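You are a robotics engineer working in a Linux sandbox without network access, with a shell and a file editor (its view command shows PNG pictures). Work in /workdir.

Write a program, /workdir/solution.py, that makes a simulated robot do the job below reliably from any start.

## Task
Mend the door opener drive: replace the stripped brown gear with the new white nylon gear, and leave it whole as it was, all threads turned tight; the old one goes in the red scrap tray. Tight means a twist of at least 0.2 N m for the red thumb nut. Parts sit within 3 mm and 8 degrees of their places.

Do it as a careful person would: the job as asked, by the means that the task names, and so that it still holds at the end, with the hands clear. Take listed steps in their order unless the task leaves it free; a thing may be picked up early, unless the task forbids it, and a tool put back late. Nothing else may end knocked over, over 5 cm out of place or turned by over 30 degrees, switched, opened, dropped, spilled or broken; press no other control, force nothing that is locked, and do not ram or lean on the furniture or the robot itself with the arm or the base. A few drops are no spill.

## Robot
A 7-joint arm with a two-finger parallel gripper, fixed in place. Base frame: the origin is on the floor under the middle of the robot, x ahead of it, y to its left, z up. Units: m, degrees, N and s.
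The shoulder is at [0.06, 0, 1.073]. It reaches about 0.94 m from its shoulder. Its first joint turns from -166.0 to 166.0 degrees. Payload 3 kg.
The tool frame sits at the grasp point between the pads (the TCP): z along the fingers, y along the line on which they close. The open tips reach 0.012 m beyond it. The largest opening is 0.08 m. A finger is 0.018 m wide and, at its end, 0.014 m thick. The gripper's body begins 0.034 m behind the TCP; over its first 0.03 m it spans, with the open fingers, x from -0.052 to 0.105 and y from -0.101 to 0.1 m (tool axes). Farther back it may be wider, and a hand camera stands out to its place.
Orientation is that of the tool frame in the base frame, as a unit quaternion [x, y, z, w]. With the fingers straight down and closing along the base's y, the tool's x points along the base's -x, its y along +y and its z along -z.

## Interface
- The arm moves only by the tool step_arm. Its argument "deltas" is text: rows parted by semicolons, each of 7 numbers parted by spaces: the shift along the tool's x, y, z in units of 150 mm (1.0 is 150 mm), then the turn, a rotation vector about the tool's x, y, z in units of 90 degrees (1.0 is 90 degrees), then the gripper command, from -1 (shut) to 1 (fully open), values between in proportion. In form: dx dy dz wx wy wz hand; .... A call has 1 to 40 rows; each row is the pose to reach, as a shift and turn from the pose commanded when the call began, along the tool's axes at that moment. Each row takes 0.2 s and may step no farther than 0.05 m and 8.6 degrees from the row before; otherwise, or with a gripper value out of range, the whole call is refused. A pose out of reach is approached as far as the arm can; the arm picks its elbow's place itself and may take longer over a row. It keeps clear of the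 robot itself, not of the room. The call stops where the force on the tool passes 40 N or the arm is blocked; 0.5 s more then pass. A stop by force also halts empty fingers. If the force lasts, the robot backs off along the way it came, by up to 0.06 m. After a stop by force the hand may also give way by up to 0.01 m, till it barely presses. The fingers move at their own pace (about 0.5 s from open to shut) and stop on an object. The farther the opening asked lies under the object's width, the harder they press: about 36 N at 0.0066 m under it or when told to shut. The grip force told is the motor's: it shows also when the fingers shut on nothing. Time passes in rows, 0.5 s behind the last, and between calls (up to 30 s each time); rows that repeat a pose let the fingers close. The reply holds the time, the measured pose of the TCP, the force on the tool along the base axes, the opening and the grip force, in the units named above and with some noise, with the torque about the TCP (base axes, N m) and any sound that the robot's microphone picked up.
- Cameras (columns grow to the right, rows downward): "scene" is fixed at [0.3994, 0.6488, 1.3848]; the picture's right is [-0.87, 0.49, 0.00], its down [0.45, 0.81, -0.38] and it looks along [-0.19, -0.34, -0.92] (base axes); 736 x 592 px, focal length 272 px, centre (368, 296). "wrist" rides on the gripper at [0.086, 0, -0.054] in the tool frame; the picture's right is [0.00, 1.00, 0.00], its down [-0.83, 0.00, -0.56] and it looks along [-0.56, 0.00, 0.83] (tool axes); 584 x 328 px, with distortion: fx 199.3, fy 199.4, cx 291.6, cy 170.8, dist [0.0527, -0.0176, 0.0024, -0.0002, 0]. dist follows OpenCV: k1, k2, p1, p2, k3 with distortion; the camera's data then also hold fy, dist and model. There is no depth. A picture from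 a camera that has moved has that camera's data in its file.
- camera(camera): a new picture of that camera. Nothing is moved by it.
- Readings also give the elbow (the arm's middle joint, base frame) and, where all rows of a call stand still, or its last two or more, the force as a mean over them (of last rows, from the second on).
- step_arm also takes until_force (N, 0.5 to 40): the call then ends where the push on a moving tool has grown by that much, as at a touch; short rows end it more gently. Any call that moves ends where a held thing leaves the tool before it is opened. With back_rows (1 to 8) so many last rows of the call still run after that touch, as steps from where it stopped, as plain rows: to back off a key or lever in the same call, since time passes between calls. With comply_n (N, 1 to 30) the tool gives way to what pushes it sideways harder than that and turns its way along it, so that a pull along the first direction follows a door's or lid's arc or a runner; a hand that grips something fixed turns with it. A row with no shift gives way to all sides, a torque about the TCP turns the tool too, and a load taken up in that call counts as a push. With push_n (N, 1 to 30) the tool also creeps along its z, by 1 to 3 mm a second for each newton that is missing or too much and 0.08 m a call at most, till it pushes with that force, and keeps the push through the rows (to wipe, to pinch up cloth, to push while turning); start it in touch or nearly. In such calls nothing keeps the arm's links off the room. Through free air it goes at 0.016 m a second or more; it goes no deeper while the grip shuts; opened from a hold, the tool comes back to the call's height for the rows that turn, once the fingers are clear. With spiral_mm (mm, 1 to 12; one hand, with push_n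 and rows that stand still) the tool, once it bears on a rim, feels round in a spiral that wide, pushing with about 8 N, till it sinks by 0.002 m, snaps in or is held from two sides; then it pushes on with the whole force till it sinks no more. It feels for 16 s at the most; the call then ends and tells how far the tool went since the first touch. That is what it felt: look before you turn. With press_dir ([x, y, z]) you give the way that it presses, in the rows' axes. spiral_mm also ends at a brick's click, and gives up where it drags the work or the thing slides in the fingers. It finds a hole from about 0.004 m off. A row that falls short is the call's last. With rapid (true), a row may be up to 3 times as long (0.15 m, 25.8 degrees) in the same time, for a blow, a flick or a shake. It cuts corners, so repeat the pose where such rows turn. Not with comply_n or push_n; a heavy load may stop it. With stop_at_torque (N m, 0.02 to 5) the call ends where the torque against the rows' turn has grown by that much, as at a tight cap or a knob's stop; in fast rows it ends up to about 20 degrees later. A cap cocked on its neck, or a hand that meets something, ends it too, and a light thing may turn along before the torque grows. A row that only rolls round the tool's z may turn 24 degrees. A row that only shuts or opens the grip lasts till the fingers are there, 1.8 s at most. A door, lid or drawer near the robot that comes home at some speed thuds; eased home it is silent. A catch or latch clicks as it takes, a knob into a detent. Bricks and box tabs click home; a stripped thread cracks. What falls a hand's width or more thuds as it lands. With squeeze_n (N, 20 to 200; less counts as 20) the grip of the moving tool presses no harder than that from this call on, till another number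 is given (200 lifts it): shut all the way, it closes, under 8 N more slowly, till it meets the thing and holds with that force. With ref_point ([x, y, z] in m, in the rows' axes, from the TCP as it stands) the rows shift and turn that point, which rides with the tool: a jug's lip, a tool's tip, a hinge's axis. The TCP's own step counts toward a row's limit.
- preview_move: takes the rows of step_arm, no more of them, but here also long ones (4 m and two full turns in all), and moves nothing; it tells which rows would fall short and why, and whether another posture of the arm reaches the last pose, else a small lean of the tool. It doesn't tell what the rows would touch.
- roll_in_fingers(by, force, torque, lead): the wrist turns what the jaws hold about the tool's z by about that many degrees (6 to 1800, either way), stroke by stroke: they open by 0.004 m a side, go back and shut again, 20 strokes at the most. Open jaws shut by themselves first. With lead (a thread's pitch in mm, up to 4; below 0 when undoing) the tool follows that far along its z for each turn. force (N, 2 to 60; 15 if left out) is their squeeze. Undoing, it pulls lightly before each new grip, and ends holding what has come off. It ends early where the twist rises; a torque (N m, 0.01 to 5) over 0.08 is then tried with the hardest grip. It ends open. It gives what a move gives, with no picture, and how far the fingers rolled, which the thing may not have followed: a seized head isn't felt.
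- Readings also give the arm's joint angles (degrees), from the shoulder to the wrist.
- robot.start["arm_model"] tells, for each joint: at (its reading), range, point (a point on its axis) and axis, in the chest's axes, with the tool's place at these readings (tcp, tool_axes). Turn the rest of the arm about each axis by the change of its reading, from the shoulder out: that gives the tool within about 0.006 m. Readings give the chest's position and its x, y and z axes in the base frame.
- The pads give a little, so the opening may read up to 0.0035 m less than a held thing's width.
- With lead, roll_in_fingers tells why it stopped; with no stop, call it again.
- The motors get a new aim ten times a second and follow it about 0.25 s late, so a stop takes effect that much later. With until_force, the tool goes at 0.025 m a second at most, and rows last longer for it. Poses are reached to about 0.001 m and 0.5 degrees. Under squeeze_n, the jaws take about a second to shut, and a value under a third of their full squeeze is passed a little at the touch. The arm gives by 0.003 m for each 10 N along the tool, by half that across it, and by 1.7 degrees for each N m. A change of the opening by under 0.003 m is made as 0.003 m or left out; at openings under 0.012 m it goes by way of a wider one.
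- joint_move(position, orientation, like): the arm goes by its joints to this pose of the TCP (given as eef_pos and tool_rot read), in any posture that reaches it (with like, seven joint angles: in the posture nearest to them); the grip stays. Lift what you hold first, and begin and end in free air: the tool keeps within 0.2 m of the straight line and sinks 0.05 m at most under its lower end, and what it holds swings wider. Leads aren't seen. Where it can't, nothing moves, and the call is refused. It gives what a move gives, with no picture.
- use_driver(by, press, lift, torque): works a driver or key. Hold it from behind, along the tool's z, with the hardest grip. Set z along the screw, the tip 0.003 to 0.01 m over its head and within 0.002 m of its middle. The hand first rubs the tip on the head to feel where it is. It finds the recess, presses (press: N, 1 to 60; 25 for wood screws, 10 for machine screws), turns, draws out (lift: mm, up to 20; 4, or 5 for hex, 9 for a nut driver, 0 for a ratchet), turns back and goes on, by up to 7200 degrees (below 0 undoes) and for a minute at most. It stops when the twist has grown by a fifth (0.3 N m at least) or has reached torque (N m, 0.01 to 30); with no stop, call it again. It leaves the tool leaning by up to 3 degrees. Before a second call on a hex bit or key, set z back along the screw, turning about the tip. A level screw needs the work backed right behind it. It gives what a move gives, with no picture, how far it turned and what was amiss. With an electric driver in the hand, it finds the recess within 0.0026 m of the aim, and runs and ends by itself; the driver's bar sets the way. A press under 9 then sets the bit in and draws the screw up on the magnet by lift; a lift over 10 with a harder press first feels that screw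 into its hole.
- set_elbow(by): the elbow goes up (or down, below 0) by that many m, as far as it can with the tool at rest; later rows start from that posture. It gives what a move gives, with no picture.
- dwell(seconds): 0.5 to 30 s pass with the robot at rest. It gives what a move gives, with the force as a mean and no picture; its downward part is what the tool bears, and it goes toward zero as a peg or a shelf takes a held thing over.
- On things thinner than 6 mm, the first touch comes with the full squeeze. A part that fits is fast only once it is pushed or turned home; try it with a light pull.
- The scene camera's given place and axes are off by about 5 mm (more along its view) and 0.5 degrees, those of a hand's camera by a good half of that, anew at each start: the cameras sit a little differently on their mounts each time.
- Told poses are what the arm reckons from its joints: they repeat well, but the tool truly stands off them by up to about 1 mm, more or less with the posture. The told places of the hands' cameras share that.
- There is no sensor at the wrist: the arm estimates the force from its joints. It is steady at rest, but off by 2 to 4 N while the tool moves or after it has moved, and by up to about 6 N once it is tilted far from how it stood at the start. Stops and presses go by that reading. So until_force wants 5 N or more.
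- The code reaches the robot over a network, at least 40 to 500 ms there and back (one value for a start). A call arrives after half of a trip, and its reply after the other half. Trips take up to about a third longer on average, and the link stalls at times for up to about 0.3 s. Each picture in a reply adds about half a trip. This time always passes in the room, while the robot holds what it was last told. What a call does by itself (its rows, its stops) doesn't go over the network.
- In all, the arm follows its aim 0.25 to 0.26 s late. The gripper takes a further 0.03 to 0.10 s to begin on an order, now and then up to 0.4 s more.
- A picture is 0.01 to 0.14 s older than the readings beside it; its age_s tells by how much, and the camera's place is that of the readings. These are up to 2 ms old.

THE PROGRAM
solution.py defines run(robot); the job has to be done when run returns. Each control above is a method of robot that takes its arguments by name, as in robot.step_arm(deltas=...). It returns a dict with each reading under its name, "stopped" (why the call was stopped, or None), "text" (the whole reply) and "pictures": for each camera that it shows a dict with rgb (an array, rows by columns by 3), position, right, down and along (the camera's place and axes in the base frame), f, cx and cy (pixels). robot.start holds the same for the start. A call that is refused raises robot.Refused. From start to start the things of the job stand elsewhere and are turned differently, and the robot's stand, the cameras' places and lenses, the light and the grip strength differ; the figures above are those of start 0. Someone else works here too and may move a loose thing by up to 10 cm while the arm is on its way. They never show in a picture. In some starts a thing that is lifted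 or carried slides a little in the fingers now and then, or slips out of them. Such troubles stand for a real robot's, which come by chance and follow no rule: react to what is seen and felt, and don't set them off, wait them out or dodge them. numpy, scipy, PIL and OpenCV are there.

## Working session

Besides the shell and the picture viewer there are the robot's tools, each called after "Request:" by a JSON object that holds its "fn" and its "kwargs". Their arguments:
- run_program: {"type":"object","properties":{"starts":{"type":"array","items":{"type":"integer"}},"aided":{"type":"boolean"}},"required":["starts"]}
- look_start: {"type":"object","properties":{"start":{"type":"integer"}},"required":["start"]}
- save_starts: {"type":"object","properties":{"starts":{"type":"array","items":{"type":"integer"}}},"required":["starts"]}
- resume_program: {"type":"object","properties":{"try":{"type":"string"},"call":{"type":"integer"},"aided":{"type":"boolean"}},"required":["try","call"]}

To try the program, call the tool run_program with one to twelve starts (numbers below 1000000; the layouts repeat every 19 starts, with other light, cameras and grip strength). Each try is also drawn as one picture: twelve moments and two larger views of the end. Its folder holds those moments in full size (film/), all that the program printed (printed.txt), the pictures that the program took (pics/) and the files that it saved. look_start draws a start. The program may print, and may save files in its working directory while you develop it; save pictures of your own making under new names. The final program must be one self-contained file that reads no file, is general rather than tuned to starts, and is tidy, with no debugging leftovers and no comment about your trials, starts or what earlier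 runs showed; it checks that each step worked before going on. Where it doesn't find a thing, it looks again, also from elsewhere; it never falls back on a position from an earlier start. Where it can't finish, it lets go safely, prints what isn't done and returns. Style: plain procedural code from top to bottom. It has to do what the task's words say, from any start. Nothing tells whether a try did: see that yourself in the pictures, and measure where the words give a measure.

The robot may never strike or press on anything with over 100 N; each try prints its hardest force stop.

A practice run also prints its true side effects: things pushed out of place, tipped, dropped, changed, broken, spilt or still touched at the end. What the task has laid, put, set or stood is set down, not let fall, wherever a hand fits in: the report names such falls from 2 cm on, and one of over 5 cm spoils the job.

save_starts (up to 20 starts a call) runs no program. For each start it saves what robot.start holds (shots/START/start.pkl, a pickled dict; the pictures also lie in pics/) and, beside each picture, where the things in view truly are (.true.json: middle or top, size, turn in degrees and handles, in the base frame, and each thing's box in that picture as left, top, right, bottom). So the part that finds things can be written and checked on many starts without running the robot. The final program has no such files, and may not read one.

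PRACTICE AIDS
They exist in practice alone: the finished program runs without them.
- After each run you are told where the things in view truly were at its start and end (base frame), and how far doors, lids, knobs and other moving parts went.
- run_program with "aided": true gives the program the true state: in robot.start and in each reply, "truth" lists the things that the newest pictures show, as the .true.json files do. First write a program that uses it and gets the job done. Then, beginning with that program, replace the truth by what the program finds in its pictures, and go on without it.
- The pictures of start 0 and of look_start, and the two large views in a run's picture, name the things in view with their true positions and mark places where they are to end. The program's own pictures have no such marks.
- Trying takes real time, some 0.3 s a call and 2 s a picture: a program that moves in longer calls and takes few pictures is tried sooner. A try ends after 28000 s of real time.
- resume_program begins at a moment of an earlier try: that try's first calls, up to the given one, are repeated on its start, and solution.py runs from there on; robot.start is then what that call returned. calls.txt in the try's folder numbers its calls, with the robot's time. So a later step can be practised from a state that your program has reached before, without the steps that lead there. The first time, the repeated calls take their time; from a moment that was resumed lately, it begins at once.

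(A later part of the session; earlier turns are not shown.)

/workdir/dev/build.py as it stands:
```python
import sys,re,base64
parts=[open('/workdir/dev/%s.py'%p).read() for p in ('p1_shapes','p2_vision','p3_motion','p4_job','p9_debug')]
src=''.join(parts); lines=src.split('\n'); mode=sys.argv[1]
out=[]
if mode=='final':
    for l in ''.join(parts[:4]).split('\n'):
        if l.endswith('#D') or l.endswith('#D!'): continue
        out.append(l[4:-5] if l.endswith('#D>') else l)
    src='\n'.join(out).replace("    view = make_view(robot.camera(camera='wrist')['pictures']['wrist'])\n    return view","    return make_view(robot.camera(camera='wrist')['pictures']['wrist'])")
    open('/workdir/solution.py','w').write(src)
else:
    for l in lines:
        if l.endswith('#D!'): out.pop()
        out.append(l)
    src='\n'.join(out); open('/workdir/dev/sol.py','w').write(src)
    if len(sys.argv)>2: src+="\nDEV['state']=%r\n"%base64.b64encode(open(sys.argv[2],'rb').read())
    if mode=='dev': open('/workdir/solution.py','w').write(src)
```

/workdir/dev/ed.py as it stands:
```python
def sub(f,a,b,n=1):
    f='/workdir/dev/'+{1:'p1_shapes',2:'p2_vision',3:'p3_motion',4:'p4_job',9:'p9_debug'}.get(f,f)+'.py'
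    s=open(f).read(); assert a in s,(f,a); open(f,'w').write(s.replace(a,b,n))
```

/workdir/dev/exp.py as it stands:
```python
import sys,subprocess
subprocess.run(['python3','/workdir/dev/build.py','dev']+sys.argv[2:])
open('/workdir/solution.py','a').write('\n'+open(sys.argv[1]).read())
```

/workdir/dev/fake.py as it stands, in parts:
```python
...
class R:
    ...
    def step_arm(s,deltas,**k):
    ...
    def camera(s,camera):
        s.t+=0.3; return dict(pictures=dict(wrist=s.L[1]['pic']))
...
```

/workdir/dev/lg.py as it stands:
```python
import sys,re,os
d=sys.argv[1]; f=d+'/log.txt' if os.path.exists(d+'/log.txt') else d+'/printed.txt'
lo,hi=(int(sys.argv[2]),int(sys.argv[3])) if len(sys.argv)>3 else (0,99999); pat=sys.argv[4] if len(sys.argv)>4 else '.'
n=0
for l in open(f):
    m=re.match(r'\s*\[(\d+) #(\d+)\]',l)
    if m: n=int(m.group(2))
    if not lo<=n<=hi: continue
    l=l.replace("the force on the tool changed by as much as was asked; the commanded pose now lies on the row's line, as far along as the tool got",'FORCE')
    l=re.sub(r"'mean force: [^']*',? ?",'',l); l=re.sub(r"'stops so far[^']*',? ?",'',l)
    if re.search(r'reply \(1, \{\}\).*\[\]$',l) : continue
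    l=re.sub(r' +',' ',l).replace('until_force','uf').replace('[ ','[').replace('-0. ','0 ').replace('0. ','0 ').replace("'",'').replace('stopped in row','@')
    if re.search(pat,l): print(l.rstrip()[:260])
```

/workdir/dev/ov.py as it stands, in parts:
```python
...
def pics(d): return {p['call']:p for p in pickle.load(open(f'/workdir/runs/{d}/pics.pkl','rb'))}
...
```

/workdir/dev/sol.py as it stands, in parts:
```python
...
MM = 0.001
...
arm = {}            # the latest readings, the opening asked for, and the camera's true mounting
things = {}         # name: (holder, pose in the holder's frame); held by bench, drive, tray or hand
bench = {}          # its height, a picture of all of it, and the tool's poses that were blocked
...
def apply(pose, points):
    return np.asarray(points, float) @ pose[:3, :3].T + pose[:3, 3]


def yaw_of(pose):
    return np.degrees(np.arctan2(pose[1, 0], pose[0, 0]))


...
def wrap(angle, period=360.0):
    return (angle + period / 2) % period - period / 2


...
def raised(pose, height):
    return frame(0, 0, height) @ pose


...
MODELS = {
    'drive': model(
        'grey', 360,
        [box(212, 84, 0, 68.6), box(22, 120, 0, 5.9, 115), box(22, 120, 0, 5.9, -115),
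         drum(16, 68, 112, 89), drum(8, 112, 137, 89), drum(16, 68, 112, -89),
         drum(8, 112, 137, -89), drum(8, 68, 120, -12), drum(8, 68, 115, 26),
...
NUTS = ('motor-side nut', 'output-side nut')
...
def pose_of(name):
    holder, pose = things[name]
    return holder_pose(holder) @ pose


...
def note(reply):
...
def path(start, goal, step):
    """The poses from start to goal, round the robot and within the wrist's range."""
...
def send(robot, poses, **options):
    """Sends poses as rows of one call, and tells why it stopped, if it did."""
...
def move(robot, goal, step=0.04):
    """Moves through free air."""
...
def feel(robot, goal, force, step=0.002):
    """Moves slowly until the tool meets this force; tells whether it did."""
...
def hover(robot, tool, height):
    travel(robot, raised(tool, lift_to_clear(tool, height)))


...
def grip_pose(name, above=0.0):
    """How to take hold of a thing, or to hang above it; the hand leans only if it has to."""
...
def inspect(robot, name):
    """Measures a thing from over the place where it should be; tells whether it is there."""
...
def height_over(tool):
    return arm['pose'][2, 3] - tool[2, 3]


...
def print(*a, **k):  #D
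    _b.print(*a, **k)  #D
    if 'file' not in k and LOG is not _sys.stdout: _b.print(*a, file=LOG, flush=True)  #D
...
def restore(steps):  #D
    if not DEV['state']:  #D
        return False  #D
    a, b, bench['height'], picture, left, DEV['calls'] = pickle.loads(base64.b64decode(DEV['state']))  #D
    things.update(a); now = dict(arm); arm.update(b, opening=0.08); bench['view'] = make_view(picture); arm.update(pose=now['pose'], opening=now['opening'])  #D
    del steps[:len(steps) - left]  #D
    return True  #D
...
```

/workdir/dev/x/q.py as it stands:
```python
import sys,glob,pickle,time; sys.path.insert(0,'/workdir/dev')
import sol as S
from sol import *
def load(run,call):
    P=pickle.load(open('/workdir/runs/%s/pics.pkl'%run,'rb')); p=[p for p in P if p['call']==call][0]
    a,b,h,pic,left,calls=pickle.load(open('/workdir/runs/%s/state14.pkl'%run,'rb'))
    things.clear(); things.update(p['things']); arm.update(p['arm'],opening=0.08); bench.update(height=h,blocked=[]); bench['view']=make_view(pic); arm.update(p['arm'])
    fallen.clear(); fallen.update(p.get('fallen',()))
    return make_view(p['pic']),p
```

Request:
{"fn": "resume_program", "kwargs": {"try": "031_start50", "call": 410, "aided": true}}

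```text
start 50: the program ran to its end; ended at 1135 s after 19 calls; force stops 0; side effects: none; picture: runs/032_start50/film.png
truly, at the start (base frame, m): white nylon gear middle [0.791, 0.202, 0.754], turned -112.0 degrees; output gear middle [0.685, 0.345, 0.854], turned -52.0 degrees; gear bridge middle [0.669, 0.366, 0.858], turned -52.0 degrees; red thumb nut middle [0.614, 0.436, 0.873], turned -52.0 degrees; red thumb nut middle [0.724, 0.296, 0.873], turned -52.0 degrees; drive sprocket middle [0.685, 0.345, 0.879], turned -52.0 degrees; stripped brown gear middle [0.662, 0.375, 0.826], turned -52.0 degrees; scrap tray top [0.572, 0.588, 0.744], turned -86.0 degrees; motor pinion middle [0.638, 0.405, 0.819], turned to 0.0 degrees (shut 0.0, open 360.0); door opener drive middle [0.669, 0.366, 0.809], turned -52.0 degrees
truly, at the end (base frame, m): 
truly, parts that move: motor pinion turns from 0 (shut) to 360 (open) degrees: 0 at the start, 0 to 0 on the way, -0 at the end
  preview every row is in reach
bend 37 [-11.1, 39.1, 40.2, 111.0, -36.5, 43.4, -167.3] [0.314, 0.0042, 1.278] [-0.23 -0.13 -0.3   0.04 -0.11  0.09] [-0.9, 1.4, 0.7] None
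  preview every row is in reach
bend 6 [-10.5, 35.0, 32.5, 122.2, -50.5, 12.8, -155.5] [0.3018, -0.0001, 1.2921] [ 0.68 -0.25  0.35  0.07  0.25  0.24] [-0.5, 1.4, 0.9] None
  preview every row is in reach
bend -17 [34.6, 35.6, -20.7, 121.4, -66.0, -23.4, -126.2] [0.2789, 0.116, 1.285] [-0.14  0.28  0.14  0.11 -0.43 -0.18] [-0.5, 1.7, -0.5] None
  preview every row is in reach
bend -33 [12.2, 36.5, 10.2, 132.8, -14.4, -33.0, -184.5] [0.304, 0.0681, 1.2789] [-0.3   0.6  -1.   -0.17  0.34  0.02] [0.3, 1.3, -0.3] None
  preview would fall short: row 1, 2, 3 (row 1: joint 6 at its end (1 is at the shoulder); short by 0.001 m and 4.0 degrees; another posture of the arm reaches the last pose)
bend -47 [1.0, 38.6, 24.2, 133.4, -3.2, -32.6, -199.9] [0.315, 0.0379, 1.2731] [ 0.29  0.03 -0.63 -0.11 -9.23  0.12] [1.1, 1.5, -0.1] None
  preview would fall short: row 1, 2, 3, 4 (row 1: joint 6, 7 at its end (1 is at the shoulder); short by 0.001 m and 6.0 degrees; another posture of the arm reaches the last pose)
bend -56 [-3.4, 40.1, 29.9, 133.3, 2.0, -32.4, -207.0] [0.32, 0.026, 1.269] [  0.52   0.63   0.4    0.06 -19.31   0.1 ] [0.2, 1.2, 0.5] None
  preview every row is in reach
bend -33 [-2.7, 39.6, 29.4, 133.4, 2.7, -32.1, -207.2] [0.3178, 0.0279, 1.271] [ 0.09 -0.11 -0.61 -0.23  0.3  -0.12] [-0.2, 1.4, 0.3] None
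  preview every row is in reach
bend 6 [15.8, 28.5, 10.6, 126.3, -1.8, 6.0, -191.8] [0.27, 0.075, 1.3119] [-0.06 -0.29 -0.13  0.13  0.15  0.1 ] [0.4, 1.4, 0.1] None
  preview every row is in reach
bend 37 [20.9, 30.8, 6.4, 112.7, -5.6, 37.0, -187.1] [0.274, 0.0908, 1.302] [ 0.39  0.86  0.5  -0.03 -0.25 -0.02] [0.4, 1.1, 0.6] None
```

```bash
cd /workdir && grep -E "out of reach|arm was blocked" runs/02[0-7]_*/log.txt runs/03[01]_*/log.txt | sed -E 's/\/log.txt: +\[[0-9]+ (#[0-9]+)\].*(joint [0-9, ]+at its end|the arm is stretched|arm was blocked[^;]*).*/ \1 \2/' | awk '{k=$1" "$3" "$4" "$5" "$6" "$7; if(!(k in n)) f[k]=$2; n[k]++} END{for(k in n) print k, f[k], n[k]}' | sort | cut -c1-150; grep -n "wrist_bend(tool) <" runs/02[2-7]_*/solution.py | awk -F: '{print $1,$3}' | sort -u -k2
```

```text
runs/025_start2 joint 6 at its end #88 16
runs/025_start3 joint 6 at its end #611 21
runs/025_start5 joint 5 at its end #221 3
runs/025_start7 joint 1 at its end #131 1
runs/025_start7 joint 2, 7 at its #95 13
runs/027_start10 the arm is stretched  #45 4
runs/026_start32/solution.py     if wrist_bend(tool) < 6
```

```bash
cd /workdir && cat > dev/x/sl.py <<'EOF'
import sys,re; sys.path.insert(0,'/workdir/dev/x')
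from q import *
for d in sys.argv[1:]:
    try: L=open(d+'/log.txt').read().split('\n')
    except: continue
    idx=[i for i,l in enumerate(L) if re.search('mishap the (.*) slipped',l)]
    if not idx: continue
    P=pickle.load(open(d+'/pics.pkl','rb'))
    for i in idx:
        name=re.search('mishap the (.*) slipped',L[i]).group(1); call=int(re.search(r'#(\d+)',L[i]).group(1))
        step=[l for l in L[:i] if 'STEP' in l][-1].split("'")[3]
        r=[l for l in L[:i] if 'reply' in l][-1]; z=re.search(r' z ([\d.]+)',r).group(1)
        nxt=[p for p in P if p['call']>call]
        things.clear(); things.update(nxt[0]['things']); D=np.linalg.inv(pose_of('drive')); a=(D@pose_of(name))[:2,3]*1000
        b=None
        for l in L[i:]:
            m=re.search(r'study %s \[(.*?)\] tilt ([\d.]+) bottom ([-\d.]+) overlap ([\d.]+)'%name,l)
            if m and float(m.group(4))>.54: b=apply(D,np.array(m.group(1).split(),float)/1000)*1000; t=m.group(2); break
            if 'inspect '+name in l and float(l.split()[-1])>0.35:
                c=int(re.search(r'#(\d+)',l).group(1)); q=[p for p in P if p['call']>c]
                if q: things.update(q[0]['things']); arm.update(q[0]['arm']); b=(D@pose_of(name))[:3,3]*1000; t='up'
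                break
        print(d[5:],name[:8],step,'z',z,'at',a.round(),'->',None if b is None else (b[:2].round(),t,'d %.0f'%np.linalg.norm(b[:2]-a)))
EOF
python3 dev/x/sl.py runs/0{17,18,20,21,30,31}_* | sed 's/array//'
```

```text
018_start16 bridge bench z 899.4 at [-0.  0.] -> (([  -8., -188.]), 'up', 'd 188')
018_start16 output g bench z 928.5 at [26.  0.] -> (([ 139., -118.]), 'up', 'd 163')
018_start19 bridge drive z 808.3 at [ -18. -190.] -> (([ -17., -193.]), 'up', 'd 3')
018_start7 motor-si bench z 881.0 at [-167.  -37.] -> (([-166.,  -32.]), 'up', 'd 6')
018_start9 sprocket drive z 772.9 at [  18. -113.] -> (([  19., -112.]), 'up', 'd 2')
020_start29 white ge drive z 781.8 at [196. -39.] -> (([195., -39.]), 'up', 'd 1')
020_start30 sprocket bench z 917.9 at [  51. -111.] -> (([  61., -111.]), 'up', 'd 9')
020_start30 white ge drive z 922.5 at [222.  34.] -> None
020_start32 white ge drive z 812.7 at [250.  47.] -> None
020_start35 motor-si bench z 769.0 at [-103. -113.] -> (([ -49., -162.]), 'up', 'd 73')
020_start35 bridge bench z 898.7 at [-0.  0.] -> (([ 181., -108.]), 'up', 'd 211')
020_start36 bridge bench z 817.8 at [  53. -182.] -> (([  52., -181.]), 'up', 'd 1')
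021_start16 motor-si bench z 874.7 at [-104. -112.] -> (([-102., -108.]), 'up', 'd 4')
021_start32 white ge drive z 824.3 at [258.  62.] -> (([277.,  91.]), 'up', 'd 35')
021_start32 bridge drive z 909.3 at [   3. -184.] -> None
030_start45 sprocket drive z 898.5 at [  20. -112.] -> (([  19., -110.]), '0.10', 'd 2')
030_start47 sprocket drive z 903.2 at [  17. -113.] -> (([  38., -110.]), '0.34', 'd 21')
030_start47 sprocket drive z 911.3 at [  37. -110.] -> (([  38., -107.]), '0.06', 'd 3')
030_start49 output g bench z 817.3 at [ 167. -136.] -> (([ 157., -128.]), '0.19', 'd 12')
030_start50 output g bench z 900.5 at [26.  0.] -> (([ 162., -182.]), 'up', 'd 227')
030_start52 white ge drive z 916.2 at [-203.   73.] -> (([-213.,   63.]), '0.03', 'd 14')
031_start50 motor-si bench z 770.6 at [ -72. -115.] -> (([-69., -84.]), '89.57', 'd 31')
031_start50 motor-si bench z 817.2 at [-117. -157.] -> (([-201.,  -76.]), '179.98', 'd 117')
031_start50 output-s drive z 905.2 at [ 97. -28.] -> (([ 28., -42.]), '179.90', 'd 70')
031_start58 collar bench z 870.7 at [-12.   0.] -> (([-12.,  -0.]), 'up', 'd 0')
031_start58 collar bench z 893.9 at [-12.   0.] -> (([-130., -124.]), 'up', 'd 171')
031_start58 output g drive z 919.4 at [ 156. -143.] -> (([ 168., -144.]), '0.34', 'd 11')
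```

```bash
cd /workdir && python3 - <<'EOF'
import sys; sys.path.insert(0,'dev')
from ed import sub
sub(1,"grip=14.2, width=16.8","grip=14.8, width=16.8")
sub(1,"grip=13.3, width=35.8","grip=14.8, width=35.8")
sub(3,'''def set_jaws(robot, opening):''','''def ease_off(robot):
    """Lifts the hand a little after a touch, so that the fingers do not scrape as they move."""
    send(robot, [raised(arm['pose'], 0.001)] * 2)


def set_jaws(robot, opening):''')
sub(4,'''def grasp(robot, name):
    """Takes hold of a part that has just been located."""
    shape, tool = MODELS[name], grip_pose(name)
    hover(robot, tool, 0.07)
    above = raised(tool, shape['solids'][-1, 5] - shape['grip'] * MM + 0.03)
    if any(feel(robot, goal, 8, 0.004) for goal in (above, tool)) and height_over(tool) > 0.002:
        bench['blocked'].append(tool)
        raise RuntimeError('the fingers met something over the %s' % name)
''','''def reach_down(robot, name, tool, heights, slack):
    """Lowers the open fingers round a part, by way of these heights over the tool's pose."""
    hover(robot, tool, heights[0])
    if any(feel(robot, raised(tool, height), 8, 0.004) for height in heights[1:]):
        if height_over(tool) > slack:
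            bench['blocked'].append(tool)
            raise RuntimeError('the fingers met something over the %s' % name)
        ease_off(robot)


def grasp(robot, name):
    """Takes hold of a part that has just been located."""
    shape, tool = MODELS[name], grip_pose(name)
    above = shape['solids'][-1, 5] - shape['grip'] * MM + 0.03
    reach_down(robot, name, tool, (0.07, above, 0), 0.002)
''')
sub(4,'''    hover(robot, tool, 0.05)
    if feel(robot, tool, 8, 0.003) and height_over(tool) > 0.005:
        bench['blocked'].append(tool)
        raise RuntimeError('the fingers met something over the %s' % name)
''','''    reach_down(robot, name, tool, (0.05, 0), 0.005)
''')
sub(4,'''        raise RuntimeError('the %s finds no stand here' % name)
''','''        raise RuntimeError('the %s finds no stand here' % name)
    ease_off(robot)
''')
EOF
python3 dev/lg.py runs/031_start50 127 135 | cut -c1-200; python3 dev/lg.py runs/031_start50 88 94 | cut -c1-200; grep -E '#(9[0-3])\]' runs/031_start50/log.txt | cut -c1-150; python3 dev/lg.py runs/031_start50 62 75 | cut -c1-200
```

```text
 [413 #127] study motor-side nut [484.08 476.94 745.95] tilt 179.98 bottom 0.00 overlap 0.89
 [413 #127] fallen grip [0.64 48.23 0.76 26.58 13.92 69.41] 43.33
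 [432 #133] reply (23, {uf: 8}) z 774.9 F [-2.7, 0.4, 1.8] T [-0.51, -0.34, 0.1] open 43.7 g 0.10 ["@ 18: FORCE"]
Trying again: the fingers met something over the motor-side nut.
 [432 #133] mishap the fingers met something over the motor-side nut
 [351 #90] reply (18, {uf: 8}) z 756.6 F [-0.5, 1.3, 1.6] T [-0.24, -0.03, 0.12] open 42.8 g 0.10 []
 [358 #94] reply (15, {}) z 817.2 F [0.9, 0.3, 1.7] T [0.3, 0.03, 0.1] open 0.0 g 33.80 [@ 9: the held thing left the tool; the commanded pose is now the measured one]
Trying again: the motor-side nut slipped.
 [358 #94] mishap the motor-side nut slipped
  [351 #90]    reply (18, {'until_force': 8}) z 756.6 F [-0.5, 1.3, 1.6] T [-0.24, -0.03, 0.12] open 42.8 g 0.10 []
  [352 #91]    reply (1, {}) z 756.6 F [-0.7, 1.4, 1.6] T [-0.25, -0.04, 0.06] open 26.0 g 44.00 []
 [278 #62] study motor-side nut [559.94 367.55 753.79] tilt 89.57 bottom 0.00 overlap 0.80
 [278 #62] fallen grip [0.62 36.19 0.76 6.69 -7.43 5.8 ] 43.00
 [298 #68] reply (18, {uf: 8}) z 757.5 F [0.7, 0.9, 2.4] T [-0.21, -0.1, 0.11] open 42.8 g 0.10 []
 [311 #73] reply (14, {uf: 8}) z 771.6 F [-1.0, -0.6, 1.1] T [-0.13, -0.2, 0.08] open 17.9 g 44.10 []
 [315 #74] reply (36, {uf: 6}) z 756.8 F [-0.7, -0.5, 1.5] T [-0.07, -0.12, 0.0] open 17.9 g 44.30 ["@ 18: FORCE"]
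 [315 #74] set down motor-side nut True high by -0.69
```

```bash
cd /workdir && python3 dev/build.py lib && timeout 560 python3 dev/fake.py 1 16 2>&1 | tail -4; python3 dev/build.py dev
```

```text
The drive is mended and the old gear is in the scrap tray.
1 t 397 calls 226 cpu 10
The drive is mended and the old gear is in the scrap tray.
16 t 439 calls 245 cpu 13 white tw29 lean29 str0.715 clr4| white tw26 lean29 str0.713 clr6|
```

Request:
{"fn": "run_program", "kwargs": {"starts": [64,65,66,67,68,69,70,71,72,73,74,75], "aided": true}}

```text
start 64: the program ran to its end; ended at 1273 s after 315 calls; force stops 0; side effects: none; picture: runs/033_start64/film.png
truly, at the start (base frame, m): white nylon gear middle [0.603, -0.203, 0.754], turned -90.0 degrees; output gear middle [0.623, 0.07, 0.854], turned -76.0 degrees; gear bridge middle [0.617, 0.095, 0.858], turned -76.0 degrees; red thumb nut middle [0.595, 0.181, 0.873], turned -76.0 degrees; red thumb nut middle [0.639, 0.009, 0.873], turned -76.0 degrees; drive sprocket middle [0.623, 0.069, 0.879], turned -76.0 degrees; stripped brown gear middle [0.614, 0.107, 0.826], turned -76.0 degrees; scrap tray top [0.53, 0.399, 0.744], turned -43.0 degrees; motor pinion middle [0.605, 0.143, 0.819], turned to 0.0 degrees (shut 0.0, open 360.0); door opener drive middle [0.617, 0.095, 0.809], turned -76.0 degrees
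truly, at the end (base frame, m): white nylon gear middle [0.613, 0.106, 0.826], turned -4.0 degrees; output gear middle [0.621, 0.069, 0.854], turned -76.0 degrees; gear bridge middle [0.615, 0.095, 0.858], turned -76.0 degrees; red thumb nut middle [0.594, 0.181, 0.873], turned -177.0 degrees; red thumb nut middle [0.636, 0.008, 0.873], turned 148.0 degrees; drive sprocket middle [0.621, 0.069, 0.879], turned -77.0 degrees; stripped brown gear middle [0.535, 0.402, 0.758], turned -82.0 degrees; scrap tray top [0.53, 0.399, 0.744], turned -43.0 degrees; motor pinion middle [0.603, 0.143, 0.819], turned to 0.0 degrees (shut 0.0, open 360.0); red scrap tray middle [0.53, 0.399, 0.755], turned -43.0 degrees; door opener drive middle [0.615, 0.095, 0.809], turned -76.0 degrees
truly, parts that move: motor pinion turns from 0 (shut) to 360 (open) degrees: 0 at the start, 0 to 0 on the way, 0 at the end
The drive is mended and the old gear is in the scrap tray.

start 65: the program ran to its end; ended at 1095 s after 306 calls; force stops 0; side effects: none; picture: runs/033_start65/film.png
truly, at the start (base frame, m): white nylon gear middle [0.625, 0.223, 0.754], turned 63.0 degrees; output gear middle [0.66, 0.411, 0.854], turned -53.0 degrees; gear bridge middle [0.644, 0.432, 0.858], turned -53.0 degrees; red thumb nut middle [0.591, 0.503, 0.873], turned -53.0 degrees; red thumb nut middle [0.697, 0.361, 0.873], turned -53.0 degrees; drive sprocket middle [0.66, 0.411, 0.879], turned -53.0 degrees; stripped brown gear middle [0.637, 0.442, 0.826], turned -53.0 degrees; scrap tray top [0.48, 0.655, 0.744], turned -57.0 degrees
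truly, at the end (base frame, m): white nylon gear middle [0.637, 0.441, 0.826], turned 126.0 degrees; output gear middle [0.659, 0.411, 0.854], turned -54.0 degrees; gear bridge middle [0.644, 0.432, 0.858], turned -54.0 degrees; red thumb nut middle [0.591, 0.503, 0.873], turned -180.0 degrees; red thumb nut middle [0.697, 0.36, 0.873], turned 148.0 degrees; drive sprocket middle [0.659, 0.41, 0.879], turned -50.0 degrees; stripped brown gear middle [0.493, 0.639, 0.758], turned -66.0 degrees; scrap tray top [0.48, 0.655, 0.744], turned -57.0 degrees; motor pinion middle [0.614, 0.472, 0.819], turned to 0.0 degrees (shut 0.0, open 360.0)
truly, parts that move: motor pinion turns from 0 (shut) to 360 (open) degrees: 0 at the start, 0 to 0 on the way, 0 at the end
The drive is mended and the old gear is in the scrap tray.

start 66: the program ran to its end; ended at 1160 s after 305 calls; force stops 0; side effects: none; picture: runs/033_start66/film.png
truly, at the start (base frame, m): white nylon gear middle [0.588, 0.451, 0.754], turned 124.0 degrees; output gear middle [0.395, 0.494, 0.854], turned -32.0 degrees; gear bridge middle [0.373, 0.508, 0.858], turned -32.0 degrees; red thumb nut middle [0.297, 0.555, 0.873], turned -32.0 degrees; red thumb nut middle [0.448, 0.461, 0.873], turned -32.0 degrees; drive sprocket middle [0.395, 0.494, 0.879], turned -32.0 degrees; stripped brown gear middle [0.362, 0.514, 0.826], turned -32.0 degrees; scrap tray top [0.134, 0.676, 0.744], turned -55.0 degrees; motor pinion middle [0.33, 0.534, 0.819], turned to 0.0 degrees (shut 0.0, open 360.0); door opener drive middle [0.373, 0.508, 0.809], turned -32.0 degrees
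truly, at the end (base frame, m): white nylon gear middle [0.362, 0.513, 0.826], turned -140.0 degrees; output gear middle [0.394, 0.493, 0.854], turned -32.0 degrees; gear bridge middle [0.372, 0.506, 0.858], turned -32.0 degrees; red thumb nut middle [0.296, 0.554, 0.873], turned -129.0 degrees; red thumb nut middle [0.447, 0.46, 0.873], turned -165.0 degrees; drive sprocket middle [0.394, 0.493, 0.879], turned -32.0 degrees; stripped brown gear middle [0.145, 0.663, 0.758], turned -49.0 degrees; scrap tray top [0.134, 0.676, 0.744], turned -55.0 degrees; motor pinion middle [0.329, 0.533, 0.819], turned to -0.0 degrees (shut 0.0, open 360.0); door opener drive middle [0.372, 0.507, 0.809], turned -32.0 degrees; red scrap tray middle [0.134, 0.676, 0.755], turned -55.0 degrees
truly, parts that move: motor pinion turns from 0 (shut) to 360 (open) degrees: 0 at the start, 0 to 0 on the way, -0 at the end
The drive is mended and the old gear is in the scrap tray.

start 67: the program ran to its end; ended at 1211 s after 354 calls; force stops 0; side effects: none; picture: runs/033_start67/film.png
truly, at the start (base frame, m): white nylon gear middle [0.699, 0.317, 0.754], turned -163.0 degrees; output gear middle [0.595, 0.458, 0.854], turned -41.0 degrees; gear bridge middle [0.576, 0.475, 0.858], turned -41.0 degrees; red thumb nut middle [0.509, 0.534, 0.873], turned -41.0 degrees; red thumb nut middle [0.643, 0.417, 0.873], turned -41.0 degrees; drive sprocket middle [0.596, 0.458, 0.879], turned -41.0 degrees; stripped brown gear middle [0.567, 0.483, 0.826], turned -41.0 degrees; scrap tray top [0.322, 0.613, 0.744], turned -54.0 degrees; red scrap tray middle [0.322, 0.613, 0.755], turned -54.0 degrees
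truly, at the end (base frame, m): white nylon gear middle [0.567, 0.483, 0.826], turned -151.0 degrees; output gear middle [0.595, 0.457, 0.854], turned -41.0 degrees; gear bridge middle [0.575, 0.475, 0.858], turned -41.0 degrees; red thumb nut middle [0.509, 0.534, 0.873], turned -171.0 degrees; red thumb nut middle [0.642, 0.416, 0.873], turned 172.0 degrees; drive sprocket middle [0.595, 0.457, 0.879], turned -39.0 degrees; stripped brown gear middle [0.334, 0.6, 0.758], turned -63.0 degrees; scrap tray top [0.322, 0.613, 0.744], turned -54.0 degrees; red scrap tray middle [0.322, 0.613, 0.755], turned -54.0 degrees; motor pinion middle [0.538, 0.508, 0.819], turned to -0.0 degrees (shut 0.0, open 360.0)
truly, parts that move: motor pinion turns from 0 (shut) to 360 (open) degrees: 0 at the start, 0 to 0 on the way, -0 at the end
Trying again: the output-side nut slipped.
Trying again: the motor-side nut slipped.
The drive is mended and the old gear is in the scrap tray.

start 68: the program ran to its end; ended at 1415 s after 399 calls; force stops 0; side effects: none; picture: runs/033_start68/film.png
truly, at the start (base frame, m): white nylon gear middle [0.641, 0.442, 0.754], turned 159.0 degrees; output gear middle [0.467, 0.539, 0.854], turned -39.0 degrees; gear bridge middle [0.446, 0.555, 0.858], turned -39.0 degrees; red thumb nut middle [0.377, 0.61, 0.873], turned -39.0 degrees; red thumb nut middle [0.516, 0.5, 0.873], turned -39.0 degrees; drive sprocket middle [0.467, 0.539, 0.879], turned -39.0 degrees; stripped brown gear middle [0.437, 0.563, 0.826], turned -39.0 degrees; scrap tray top [0.225, 0.689, 0.744], turned -28.0 degrees
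truly, at the end (base frame, m): white nylon gear middle [0.437, 0.562, 0.826], turned -147.0 degrees; output gear middle [0.466, 0.538, 0.854], turned -38.0 degrees; gear bridge middle [0.446, 0.554, 0.858], turned -39.0 degrees; red thumb nut middle [0.377, 0.61, 0.873], turned 42.0 degrees; red thumb nut middle [0.515, 0.498, 0.873], turned -164.0 degrees; drive sprocket middle [0.466, 0.538, 0.879], turned -35.0 degrees; stripped brown gear middle [0.23, 0.697, 0.758], turned -53.0 degrees; scrap tray top [0.225, 0.689, 0.744], turned -28.0 degrees; motor pinion middle [0.407, 0.586, 0.819], turned to 0.0 degrees (shut 0.0, open 360.0); door opener drive middle [0.446, 0.554, 0.809], turned -39.0 degrees; red scrap tray middle [0.225, 0.689, 0.755], turned -28.0 degrees
truly, parts that move: motor pinion turns from 0 (shut) to 360 (open) degrees: 0 at the start, 0 to 0 on the way, 0 at the end
Trying again: the motor-side nut finds no stand here.
Trying again: the motor-side nut slipped.
Trying again: the bridge slipped.
The drive is mended and the old gear is in the scrap tray.

start 69: the program ran to its end; ended at 1189 s after 311 calls; force stops 0; side effects: none; picture: runs/033_start69/film.png
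truly, at the start (base frame, m): white nylon gear middle [0.791, 0.202, 0.754], turned -112.0 degrees; output gear middle [0.685, 0.345, 0.854], turned -52.0 degrees; gear bridge middle [0.669, 0.365, 0.858], turned -52.0 degrees; red thumb nut middle [0.614, 0.435, 0.873], turned -52.0 degrees; red thumb nut middle [0.724, 0.295, 0.873], turned -52.0 degrees; drive sprocket middle [0.686, 0.345, 0.879], turned -52.0 degrees; stripped brown gear middle [0.662, 0.375, 0.826], turned -52.0 degrees; scrap tray top [0.572, 0.588, 0.744], turned -86.0 degrees
truly, at the end (base frame, m): white nylon gear middle [0.662, 0.374, 0.826], turned -124.0 degrees; output gear middle [0.685, 0.344, 0.854], turned -52.0 degrees; gear bridge middle [0.669, 0.365, 0.858], turned -52.0 degrees; red thumb nut middle [0.614, 0.435, 0.873], turned 172.0 degrees; red thumb nut middle [0.724, 0.295, 0.873], turned 148.0 degrees; drive sprocket middle [0.685, 0.344, 0.879], turned -48.0 degrees; stripped brown gear middle [0.575, 0.569, 0.758], turned -80.0 degrees; scrap tray top [0.572, 0.588, 0.744], turned -86.0 degrees; motor pinion middle [0.638, 0.404, 0.819], turned to 0.0 degrees (shut 0.0, open 360.0); door opener drive middle [0.669, 0.365, 0.809], turned -52.0 degrees
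truly, parts that move: motor pinion turns from 0 (shut) to 360 (open) degrees: 0 at the start, 0 to 0 on the way, 0 at the end
The drive is mended and the old gear is in the scrap tray.

start 70: the program ran to its end; ended at 1293 s after 351 calls; force stops 0; side effects: none; picture: runs/033_start70/film.png
truly, at the start (base frame, m): white nylon gear middle [0.906, 0.138, 0.754], turned -31.0 degrees; output gear middle [0.667, 0.292, 0.854], turned -56.0 degrees; gear bridge middle [0.652, 0.313, 0.858], turned -56.0 degrees; red thumb nut middle [0.602, 0.387, 0.873], turned -56.0 degrees; red thumb nut middle [0.702, 0.24, 0.873], turned -56.0 degrees; drive sprocket middle [0.667, 0.291, 0.879], turned -56.0 degrees; stripped brown gear middle [0.645, 0.323, 0.826], turned -56.0 degrees; scrap tray top [0.515, 0.551, 0.744], turned -54.0 degrees; motor pinion middle [0.624, 0.354, 0.819], turned to 0.0 degrees (shut 0.0, open 360.0); door opener drive middle [0.652, 0.313, 0.809], turned -56.0 degrees
truly, at the end (base frame, m): white nylon gear middle [0.644, 0.323, 0.826], turned 17.0 degrees; output gear middle [0.666, 0.291, 0.854], turned -56.0 degrees; gear bridge middle [0.651, 0.313, 0.858], turned -56.0 degrees; red thumb nut middle [0.601, 0.386, 0.873], turned -169.0 degrees; red thumb nut middle [0.701, 0.239, 0.873], turned 148.0 degrees; drive sprocket middle [0.666, 0.291, 0.879], turned -57.0 degrees; stripped brown gear middle [0.523, 0.556, 0.758], turned -78.0 degrees; scrap tray top [0.515, 0.551, 0.744], turned -54.0 degrees; motor pinion middle [0.623, 0.354, 0.819], turned to 0.0 degrees (shut 0.0, open 360.0); door opener drive middle [0.651, 0.313, 0.809], turned -56.0 degrees; red scrap tray middle [0.515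, 0.551, 0.755], turned -54.0 degrees
truly, parts that move: motor pinion turns from 0 (shut) to 360 (open) degrees: 0 at the start, 0 to 0 on the way, 0 at the end
Trying again: the white gear slid in the fingers.
The drive is mended and the old gear is in the scrap tray.

start 71: the program ran to its end; ended at 1271 s after 379 calls; force stops 0; side effects: none; picture: runs/033_start71/film.png
truly, at the start (base frame, m): white nylon gear middle [0.562, 0.217, 0.754], turned -42.0 degrees; output gear middle [0.479, 0.431, 0.854], turned -45.0 degrees; gear bridge middle [0.46, 0.45, 0.858], turned -45.0 degrees; red thumb nut middle [0.398, 0.513, 0.873], turned -45.0 degrees; red thumb nut middle [0.523, 0.387, 0.873], turned -45.0 degrees; drive sprocket middle [0.479, 0.431, 0.879], turned -45.0 degrees; stripped brown gear middle [0.452, 0.458, 0.826], turned -45.0 degrees; scrap tray top [0.207, 0.552, 0.744], turned -36.0 degrees; motor pinion middle [0.425, 0.485, 0.819], turned to 0.0 degrees (shut 0.0, open 360.0); door opener drive middle [0.46, 0.45, 0.809], turned -45.0 degrees; red scrap tray middle [0.207, 0.552, 0.755], turned -36.0 degrees
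truly, at the end (base frame, m): white nylon gear middle [0.451, 0.458, 0.826], turned -10.0 degrees; output gear middle [0.478, 0.431, 0.854], turned -44.0 degrees; gear bridge middle [0.46, 0.449, 0.858], turned -45.0 degrees; red thumb nut middle [0.397, 0.512, 0.873], turned -143.0 degrees; red thumb nut middle [0.522, 0.386, 0.873], turned -155.0 degrees; drive sprocket middle [0.478, 0.431, 0.879], turned -41.0 degrees; stripped brown gear middle [0.193, 0.564, 0.758], turned -45.0 degrees; scrap tray top [0.207, 0.552, 0.744], turned -36.0 degrees; red scrap tray middle [0.207, 0.552, 0.755], turned -36.0 degrees; motor pinion middle [0.425, 0.485, 0.819], turned to 0.0 degrees (shut 0.0, open 360.0); door opener drive middle [0.46, 0.449, 0.809], turned -45.0 degrees
truly, parts that move: motor pinion turns from 0 (shut) to 360 (open) degrees: 0 at the start, 0 to 0 on the way, 0 at the end
Trying again: the fingers missed the white gear.
Trying again: the collar slipped.
The drive is mended and the old gear is in the scrap tray.

start 72: the program ran to its end; ended at 1143 s after 319 calls; force stops 0; side effects: none; picture: runs/033_start72/film.png
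truly, at the start (base frame, m): white nylon gear middle [0.667, 0.42, 0.754], turned 5.0 degrees; output gear middle [0.473, 0.52, 0.854], turned -33.0 degrees; gear bridge middle [0.451, 0.534, 0.858], turned -33.0 degrees; red thumb nut middle [0.377, 0.582, 0.873], turned -33.0 degrees; red thumb nut middle [0.526, 0.486, 0.873], turned -33.0 degrees; drive sprocket middle [0.474, 0.52, 0.879], turned -33.0 degrees; stripped brown gear middle [0.441, 0.54, 0.826], turned -33.0 degrees; scrap tray top [0.26, 0.675, 0.744], turned -21.0 degrees; motor pinion middle [0.409, 0.561, 0.819], turned to 0.0 degrees (shut 0.0, open 360.0); red scrap tray middle [0.26, 0.675, 0.755], turned -21.0 degrees; door opener drive middle [0.451, 0.534, 0.809], turned -33.0 degrees
truly, at the end (base frame, m): white nylon gear middle [0.441, 0.54, 0.826], turned 75.0 degrees; output gear middle [0.473, 0.519, 0.854], turned -33.0 degrees; gear bridge middle [0.451, 0.533, 0.858], turned -33.0 degrees; red thumb nut middle [0.377, 0.582, 0.873], turned -146.0 degrees; red thumb nut middle [0.526, 0.485, 0.873], turned -171.0 degrees; drive sprocket middle [0.473, 0.519, 0.879], turned -32.0 degrees; stripped brown gear middle [0.26, 0.67, 0.758], turned -45.0 degrees; scrap tray top [0.26, 0.675, 0.744], turned -21.0 degrees; motor pinion middle [0.409, 0.56, 0.819], turned to 0.0 degrees (shut 0.0, open 360.0); door opener drive middle [0.451, 0.533, 0.809], turned -33.0 degrees; red scrap tray middle [0.26, 0.675, 0.755], turned -21.0 degrees
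truly, parts that move: motor pinion turns from 0 (shut) to 360 (open) degrees: 0 at the start, 0 to 0 on the way, 0 at the end
Trying again: the fingers missed the output gear.
The drive is mended and the old gear is in the scrap tray.

start 73: the program ran to its end; ended at 1227 s after 325 calls; force stops 0; side effects: none; picture: runs/033_start73/film.png
truly, at the start (base frame, m): white nylon gear middle [0.883, 0.266, 0.754], turned 113.0 degrees; output gear middle [0.651, 0.334, 0.854], turned -59.0 degrees; gear bridge middle [0.638, 0.356, 0.858], turned -59.0 degrees; red thumb nut middle [0.592, 0.432, 0.873], turned -59.0 degrees; red thumb nut middle [0.684, 0.28, 0.873], turned -59.0 degrees; drive sprocket middle [0.651, 0.334, 0.879], turned -59.0 degrees; stripped brown gear middle [0.631, 0.366, 0.826], turned -59.0 degrees; scrap tray top [0.461, 0.533, 0.744], turned -81.0 degrees; red scrap tray middle [0.461, 0.533, 0.755], turned -81.0 degrees; motor pinion middle [0.612, 0.399, 0.819], turned to 0.0 degrees (shut 0.0, open 360.0); door opener drive middle [0.638, 0.356, 0.809], turned -59.0 degrees
truly, at the end (base frame, m): white nylon gear middle [0.631, 0.366, 0.826], turned 156.0 degrees; output gear middle [0.65, 0.333, 0.854], turned -56.0 degrees; gear bridge middle [0.637, 0.356, 0.858], turned -59.0 degrees; red thumb nut middle [0.591, 0.432, 0.873], turned -172.0 degrees; red thumb nut middle [0.683, 0.279, 0.873], turned 166.0 degrees; drive sprocket middle [0.65, 0.333, 0.879], turned -54.0 degrees; stripped brown gear middle [0.466, 0.512, 0.758], turned -75.0 degrees; scrap tray top [0.461, 0.533, 0.744], turned -81.0 degrees; motor pinion middle [0.611, 0.399, 0.819], turned to -0.0 degrees (shut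 0.0, open 360.0); red scrap tray middle [0.461, 0.533, 0.755], turned -81.0 degrees; door opener drive middle [0.637, 0.356, 0.809], turned -59.0 degrees
truly, parts that move: motor pinion turns from 0 (shut) to 360 (open) degrees: 0 at the start, 0 to 0 on the way, -0 at the end
The drive is mended and the old gear is in the scrap tray.

start 74: the program ran to its end; ended at 1229 s after 350 calls; force stops 0; side effects: none; picture: runs/033_start74/film.png
truly, at the start (base frame, m): white nylon gear middle [0.731, 0.337, 0.754], turned 149.0 degrees; output gear middle [0.55, 0.555, 0.854], turned -35.0 degrees; gear bridge middle [0.528, 0.569, 0.858], turned -35.0 degrees; red thumb nut middle [0.455, 0.62, 0.873], turned -35.0 degrees; red thumb nut middle [0.601, 0.519, 0.873], turned -35.0 degrees; drive sprocket middle [0.55, 0.554, 0.879], turned -35.0 degrees; stripped brown gear middle [0.518, 0.576, 0.826], turned -35.0 degrees; scrap tray top [0.297, 0.783, 0.744], turned -39.0 degrees
truly, at the end (base frame, m): white nylon gear middle [0.519, 0.576, 0.826], turned -143.0 degrees; output gear middle [0.549, 0.554, 0.854], turned -16.0 degrees; gear bridge middle [0.528, 0.569, 0.858], turned -35.0 degrees; red thumb nut middle [0.455, 0.62, 0.873], turned -171.0 degrees; red thumb nut middle [0.601, 0.518, 0.873], turned 141.0 degrees; drive sprocket middle [0.55, 0.554, 0.879], turned -30.0 degrees; stripped brown gear middle [0.294, 0.777, 0.758], turned -63.0 degrees; scrap tray top [0.297, 0.783, 0.744], turned -39.0 degrees; motor pinion middle [0.487, 0.598, 0.819], turned to 0.0 degrees (shut 0.0, open 360.0)
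truly, parts that move: motor pinion turns from 0 (shut) to 360 (open) degrees: 0 at the start, 0 to 0 on the way, 0 at the end
Trying again: the output-side nut slipped.
Trying again: the collar slipped.
The drive is mended and the old gear is in the scrap tray.

start 75: the program ran to its end; ended at 1193 s after 315 calls; force stops 0; side effects: none; picture: runs/033_start75/film.png
truly, at the start (base frame, m): white nylon gear middle [0.565, 0.283, 0.754], turned 121.0 degrees; output gear middle [0.595, 0.48, 0.854], turned -47.0 degrees; gear bridge middle [0.577, 0.498, 0.858], turned -47.0 degrees; red thumb nut middle [0.516, 0.563, 0.873], turned -47.0 degrees; red thumb nut middle [0.638, 0.434, 0.873], turned -47.0 degrees; drive sprocket middle [0.595, 0.479, 0.879], turned -47.0 degrees; stripped brown gear middle [0.569, 0.507, 0.826], turned -47.0 degrees; scrap tray top [0.492, 0.743, 0.744], turned -40.0 degrees
truly, at the end (base frame, m): white nylon gear middle [0.569, 0.507, 0.826], turned 169.0 degrees; output gear middle [0.594, 0.479, 0.854], turned -46.0 degrees; gear bridge middle [0.577, 0.498, 0.858], turned -47.0 degrees; red thumb nut middle [0.516, 0.563, 0.873], turned -155.0 degrees; red thumb nut middle [0.637, 0.433, 0.873], turned 159.0 degrees; drive sprocket middle [0.594, 0.479, 0.879], turned -45.0 degrees; stripped brown gear middle [0.491, 0.739, 0.758], turned -85.0 degrees; scrap tray top [0.492, 0.743, 0.744], turned -40.0 degrees; motor pinion middle [0.542, 0.535, 0.819], turned to 0.0 degrees (shut 0.0, open 360.0); door opener drive middle [0.577, 0.498, 0.809], turned -47.0 degrees
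truly, parts that move: motor pinion turns from 0 (shut) to 360 (open) degrees: 0 at the start, 0 to 0 on the way, 0 at the end
The drive is mended and the old gear is in the scrap tray.
```

```bash
cd /workdir && grep -c crack runs/03*/log.txt | grep -v ':0'; grep -h 'rose to the torque' runs/03[013]_*/log.txt | sed -E 's/.*T \[[^]]*, ([-0-9.]+)\].*rolled: ([0-9]+).*strokes: ([0-9]+).*/\2\/\3/' | tr '\n' ' '; grep STEP runs/033_start74/log.txt | tail -1;  grep STEP runs/033_start65/log.txt | tail -1
cat > dev/x/e9.py <<'EOF'
def run(robot):
    arm.update(mount=np.eye(4), jaws=0.044, snapped=False)
    bench.update(height=0.74, blocked=[])
    note(robot.start); restore([0] * 14)
    for name in NUTS:
        inspect(robot, name)
        reach_down(robot, name, grip_pose(name), (0.07, 0.03, 0), 0.002)
        set_jaws(robot, 0.0)
        y0, out = yaw_of(arm['pose']), []
        for k in range(22):
            d = -1.5 / 90 if k < 16 else -6 / 90
            r = robot.step_arm(deltas='0 0 0 0 0 %.5f -1; 0 0 0 0 0 %.5f -1' % (d, d)); note(r)
            out.append('%.1f:%.2f' % (wrap(yaw_of(arm['pose']) - y0), r['torque'][2]))
        print(name, r['grasp_force'], ' '.join(out))
        set_jaws(robot, 0.042); move(robot, raised(arm['pose'], 0.05))
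EOF
python3 dev/exp.py dev/x/e9.py runs/033_start74/state1.pkl
```

```text
124/4 180/4 478/6 138/4 149/4 350/10 64/3 192/6 183/6 180/4 102/3 123/4 97/3 123/4 86/3 223/6 82/3 124/4 83/3 124/4 100/3 304/5 87/3 114/4 124/4 180/4 124/4 180/4 281/8 180/4 89/3 86/3 134/4 245/6 124/4 180/4 97/3 97/3 86/3 164/4 148/4 180/4 85/3 147/4 124/4 180/4 116/3 124/4 86/3 124/4 134/4 146/4 515/10 124/4 82/3 123/4 117/3 124/4 102/3 124/4 87/3 139/4 124/4 165/4 124/4 168/4   [1182 #321] STEP ('sprocket', 'drive') left 1
  [1055 #279] STEP ('sprocket', 'drive') left 1
```

Request:
{"fn": "resume_program", "kwargs": {"try": "033_start74", "call": 321, "aided": true}}

```text
start 74: the program ran to its end; ended at 1252 s after 57 calls; force stops 0; side effects: none; picture: runs/034_start74/film.png
truly, at the start (base frame, m): white nylon gear middle [0.731, 0.337, 0.754], turned 149.0 degrees; output gear middle [0.55, 0.555, 0.854], turned -35.0 degrees; gear bridge middle [0.528, 0.569, 0.858], turned -35.0 degrees; red thumb nut middle [0.455, 0.62, 0.873], turned -35.0 degrees; red thumb nut middle [0.601, 0.519, 0.873], turned -35.0 degrees; drive sprocket middle [0.55, 0.554, 0.879], turned -35.0 degrees; stripped brown gear middle [0.518, 0.576, 0.826], turned -35.0 degrees; scrap tray top [0.297, 0.783, 0.744], turned -39.0 degrees
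truly, at the end (base frame, m): white nylon gear middle [0.518, 0.576, 0.826], turned -143.0 degrees; output gear middle [0.549, 0.554, 0.854], turned -17.0 degrees; gear bridge middle [0.528, 0.569, 0.858], turned -35.0 degrees; red thumb nut middle [0.455, 0.62, 0.873], turned -111.0 degrees; red thumb nut middle [0.601, 0.518, 0.873], turned -172.0 degrees; drive sprocket middle [0.484, 0.465, 0.749], turned -21.0 degrees; stripped brown gear middle [0.294, 0.777, 0.758], turned -63.0 degrees; scrap tray top [0.297, 0.783, 0.744], turned -39.0 degrees; motor pinion middle [0.487, 0.598, 0.819], turned to 0.0 degrees (shut 0.0, open 360.0); door opener drive middle [0.528, 0.569, 0.809], turned -35.0 degrees; leaflet middle [0.709, 0.724, 0.873], turned -27.0 degrees; red scrap tray middle [0.297, 0.783, 0.755], turned -39.0 degrees
truly, parts that move: motor pinion turns from 0 (shut) to 360 (open) degrees: 0 at the start, 0 to 0 on the way, 0 at the end
motor-side nut 36.4 1.0:-0.17 2.6:-0.25 4.2:-0.25 5.7:-0.24 7.2:-0.15 8.7:0.21 10.4:0.09 12.1:-0.14 13.7:-0.14 14.7:-0.02 16.4:0.02 18.0:-0.11 19.5:-0.25 21.0:-0.08 22.5:0.09 24.0:0.04 30.1:-0.08 36.0:-0.02 42.0:-0.08 48.1:0.11 54.0:0.20 60.1:0.07
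output-side nut 36.0 0.8:-0.24 2.5:-0.09 3.8:-0.36 5.3:-0.20 7.0:-0.02 8.6:0.20 9.8:-0.27 10.9:-0.23 12.6:-0.57 14.0:-0.44 15.6:-0.39 17.4:0.00 18.8:-0.21 20.4:-0.09 21.7:-0.13 23.4:-0.13 29.6:-0.13 35.8:-0.02 41.6:-0.04 47.9:0.04 53.8:0.14 60.0:0.06
```

```bash
cd /workdir && cat > dev/x/e9.py <<'EOF'
def run(robot):
    arm.update(mount=np.eye(4), jaws=0.044, snapped=False)
    bench.update(height=0.74, blocked=[])
    note(robot.start); restore([0] * 14)
    def nut_yaw():
        T = [t for t in robot.camera(camera='wrist')['truth'] if 'nut' in t['name']]
        t = min(T, key=lambda t: np.linalg.norm(arm['pose'][:2, 3] - t['centre'][:2]))
        return t['yaw']
    for name in NUTS:
        inspect(robot, name)
        reach_down(robot, name, grip_pose(name), (0.07, 0.03, 0.002), 0.004)
        set_jaws(robot, 0.0)
        y0, n0 = yaw_of(arm['pose']), nut_yaw()
        for sign, count in ((1, 24), (-1, 36)):
            out = []
            for k in range(count):
                d = sign * 3 / 90
                r = robot.step_arm(deltas='0 0 0 0 0 %.5f -1; 0 0 0 0 0 %.5f -1' % (d, d)); note(r)
                out.append('%.0f/%.0f:%.2f%s' % (wrap(yaw_of(arm['pose']) - y0), wrap(nut_yaw() - n0), r['torque'][2], 'CRACK' * ('crack' in r['text'])))
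            print(name, r['grasp_force'], r['opening'], ' '.join(out))
        set_jaws(robot, 0.042); move(robot, raised(arm['pose'], 0.05))
EOF
python3 dev/exp.py dev/x/e9.py runs/033_start74/state1.pkl
```

```text
(no output)
```

Request:
{"fn": "resume_program", "kwargs": {"try": "033_start74", "call": 321, "aided": true}}

```text
start 74: the program ran to its end; ended at 1371 s after 255 calls; force stops 0; side effects: none; picture: runs/035_start74/film.png
truly, at the start (base frame, m): white nylon gear middle [0.731, 0.337, 0.754], turned 149.0 degrees; output gear middle [0.55, 0.555, 0.854], turned -35.0 degrees; gear bridge middle [0.528, 0.569, 0.858], turned -35.0 degrees; red thumb nut middle [0.455, 0.62, 0.873], turned -35.0 degrees; red thumb nut middle [0.601, 0.519, 0.873], turned -35.0 degrees; drive sprocket middle [0.55, 0.554, 0.879], turned -35.0 degrees; stripped brown gear middle [0.518, 0.576, 0.826], turned -35.0 degrees; scrap tray top [0.297, 0.783, 0.744], turned -39.0 degrees
truly, at the end (base frame, m): white nylon gear middle [0.518, 0.576, 0.826], turned -143.0 degrees; output gear middle [0.549, 0.554, 0.854], turned -18.0 degrees; gear bridge middle [0.528, 0.569, 0.858], turned -35.0 degrees; red thumb nut middle [0.455, 0.62, 0.873], turned -75.0 degrees; red thumb nut middle [0.601, 0.518, 0.873], turned -135.0 degrees; drive sprocket middle [0.484, 0.465, 0.749], turned -21.0 degrees; stripped brown gear middle [0.294, 0.777, 0.758], turned -63.0 degrees; scrap tray top [0.297, 0.783, 0.744], turned -39.0 degrees; motor pinion middle [0.487, 0.598, 0.819], turned to 0.0 degrees (shut 0.0, open 360.0); door opener drive middle [0.528, 0.569, 0.809], turned -35.0 degrees; leaflet middle [0.709, 0.724, 0.873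], turned -27.0 degrees; red scrap tray middle [0.297, 0.783, 0.755], turned -39.0 degrees
truly, parts that move: motor pinion turns from 0 (shut) to 360 (open) degrees: 0 at the start, 0 to 0 on the way, 0 at the end
motor-side nut 35.8 0.0262 -2/-1:0.51 -5/-3:0.38 -8/-5:0.29 -11/-7:0.53 -14/-8:0.50 -17/-8:0.52 -20/-8:0.42 -23/-8:0.41 -27/-8:0.29 -30/-8:0.04 -33/-8:0.07 -36/-8:-0.16 -38/-8:0.32 -41/-8:0.26 -44/-9:0.31 -47/-9:0.48 -50/-9:0.40 -53/-9:0.21 -56/-9:0.37 -59/-9:0.17 -62/-9:0.24 -66/-9:0.05 -68/-9:0.26 -71/-9:0.30
motor-side nut 36.5 0.0262 -70/-9:-0.30 -67/-8:-0.34 -64/-5:-0.45 -61/-2:-0.62 -57/1:-0.35 -54/4:-0.40 -51/7:-0.19 -48/10:0.01 -45/13:-0.08 -42/16:-0.20 -39/19:0.17 -36/23:-0.08 -33/26:0.00 -30/29:0.03 -27/32:0.02 -24/35:-0.07 -21/38:-0.11 -18/41:0.13 -15/44:0.08 -12/47:-0.08 -9/50:-0.07 -6/53:-0.15 -3/56:-0.03 0/59:-0.01 3/62:-0.03 6/65:-0.05 9/68:0.04 12/71:-0.09 15/74:-0.16 18/77:-0.03 21/80:0.10 24/84:-0.01 27/86:0.01 30/89:0.02 33/92:0.13 36/96:-0.04
output-side nut 35.6 0.0269 -2/0:0.34 -5/0:0.06 -9/0:0.25 -12/0:-0.03 -15/0:0.03 -17/0:0.35 -20/0:0.62 -23/-2:0.44 -26/-4:0.55 -29/-4:0.41 -32/-4:0.45 -35/-4:0.35 -39/-5:0.20 -42/-5:0.06 -45/-5:0.10 -48/-5:-0.03 -51/-5:0.16 -54/-5:0.14 -56/-5:0.30 -59/-5:0.25 -62/-5:0.35 -65/-5:0.34 -68/-5:0.15 -72/-5:0.13
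output-side nut 35.9 0.0262 -70/-5:-0.38 -67/-5:-0.27 -63/-5:-0.19 -60/-5:0.06 -57/-5:0.08 -55/-5:-0.42 -52/-4:-0.68 -49/-1:-0.70 -46/1:-0.48 -43/4:-0.17 -40/7:-0.29 -37/10:-0.26 -33/14:-0.36 -30/17:-0.03 -27/20:0.06 -24/23:-0.22 -21/26:-0.17 -18/29:-0.04 -15/32:-0.07 -12/35:-0.06 -9/38:-0.04 -6/41:-0.03 -3/44:0.14 0/48:0.03 3/50:-0.06 6/53:-0.13 9/56:-0.16 12/59:-0.03 15/62:-0.02 18/65:-0.13 21/68:-0.09 24/71:0.01 27/74:-0.09 30/78:-0.04 33/80:0.07 36/83:-0.06
```

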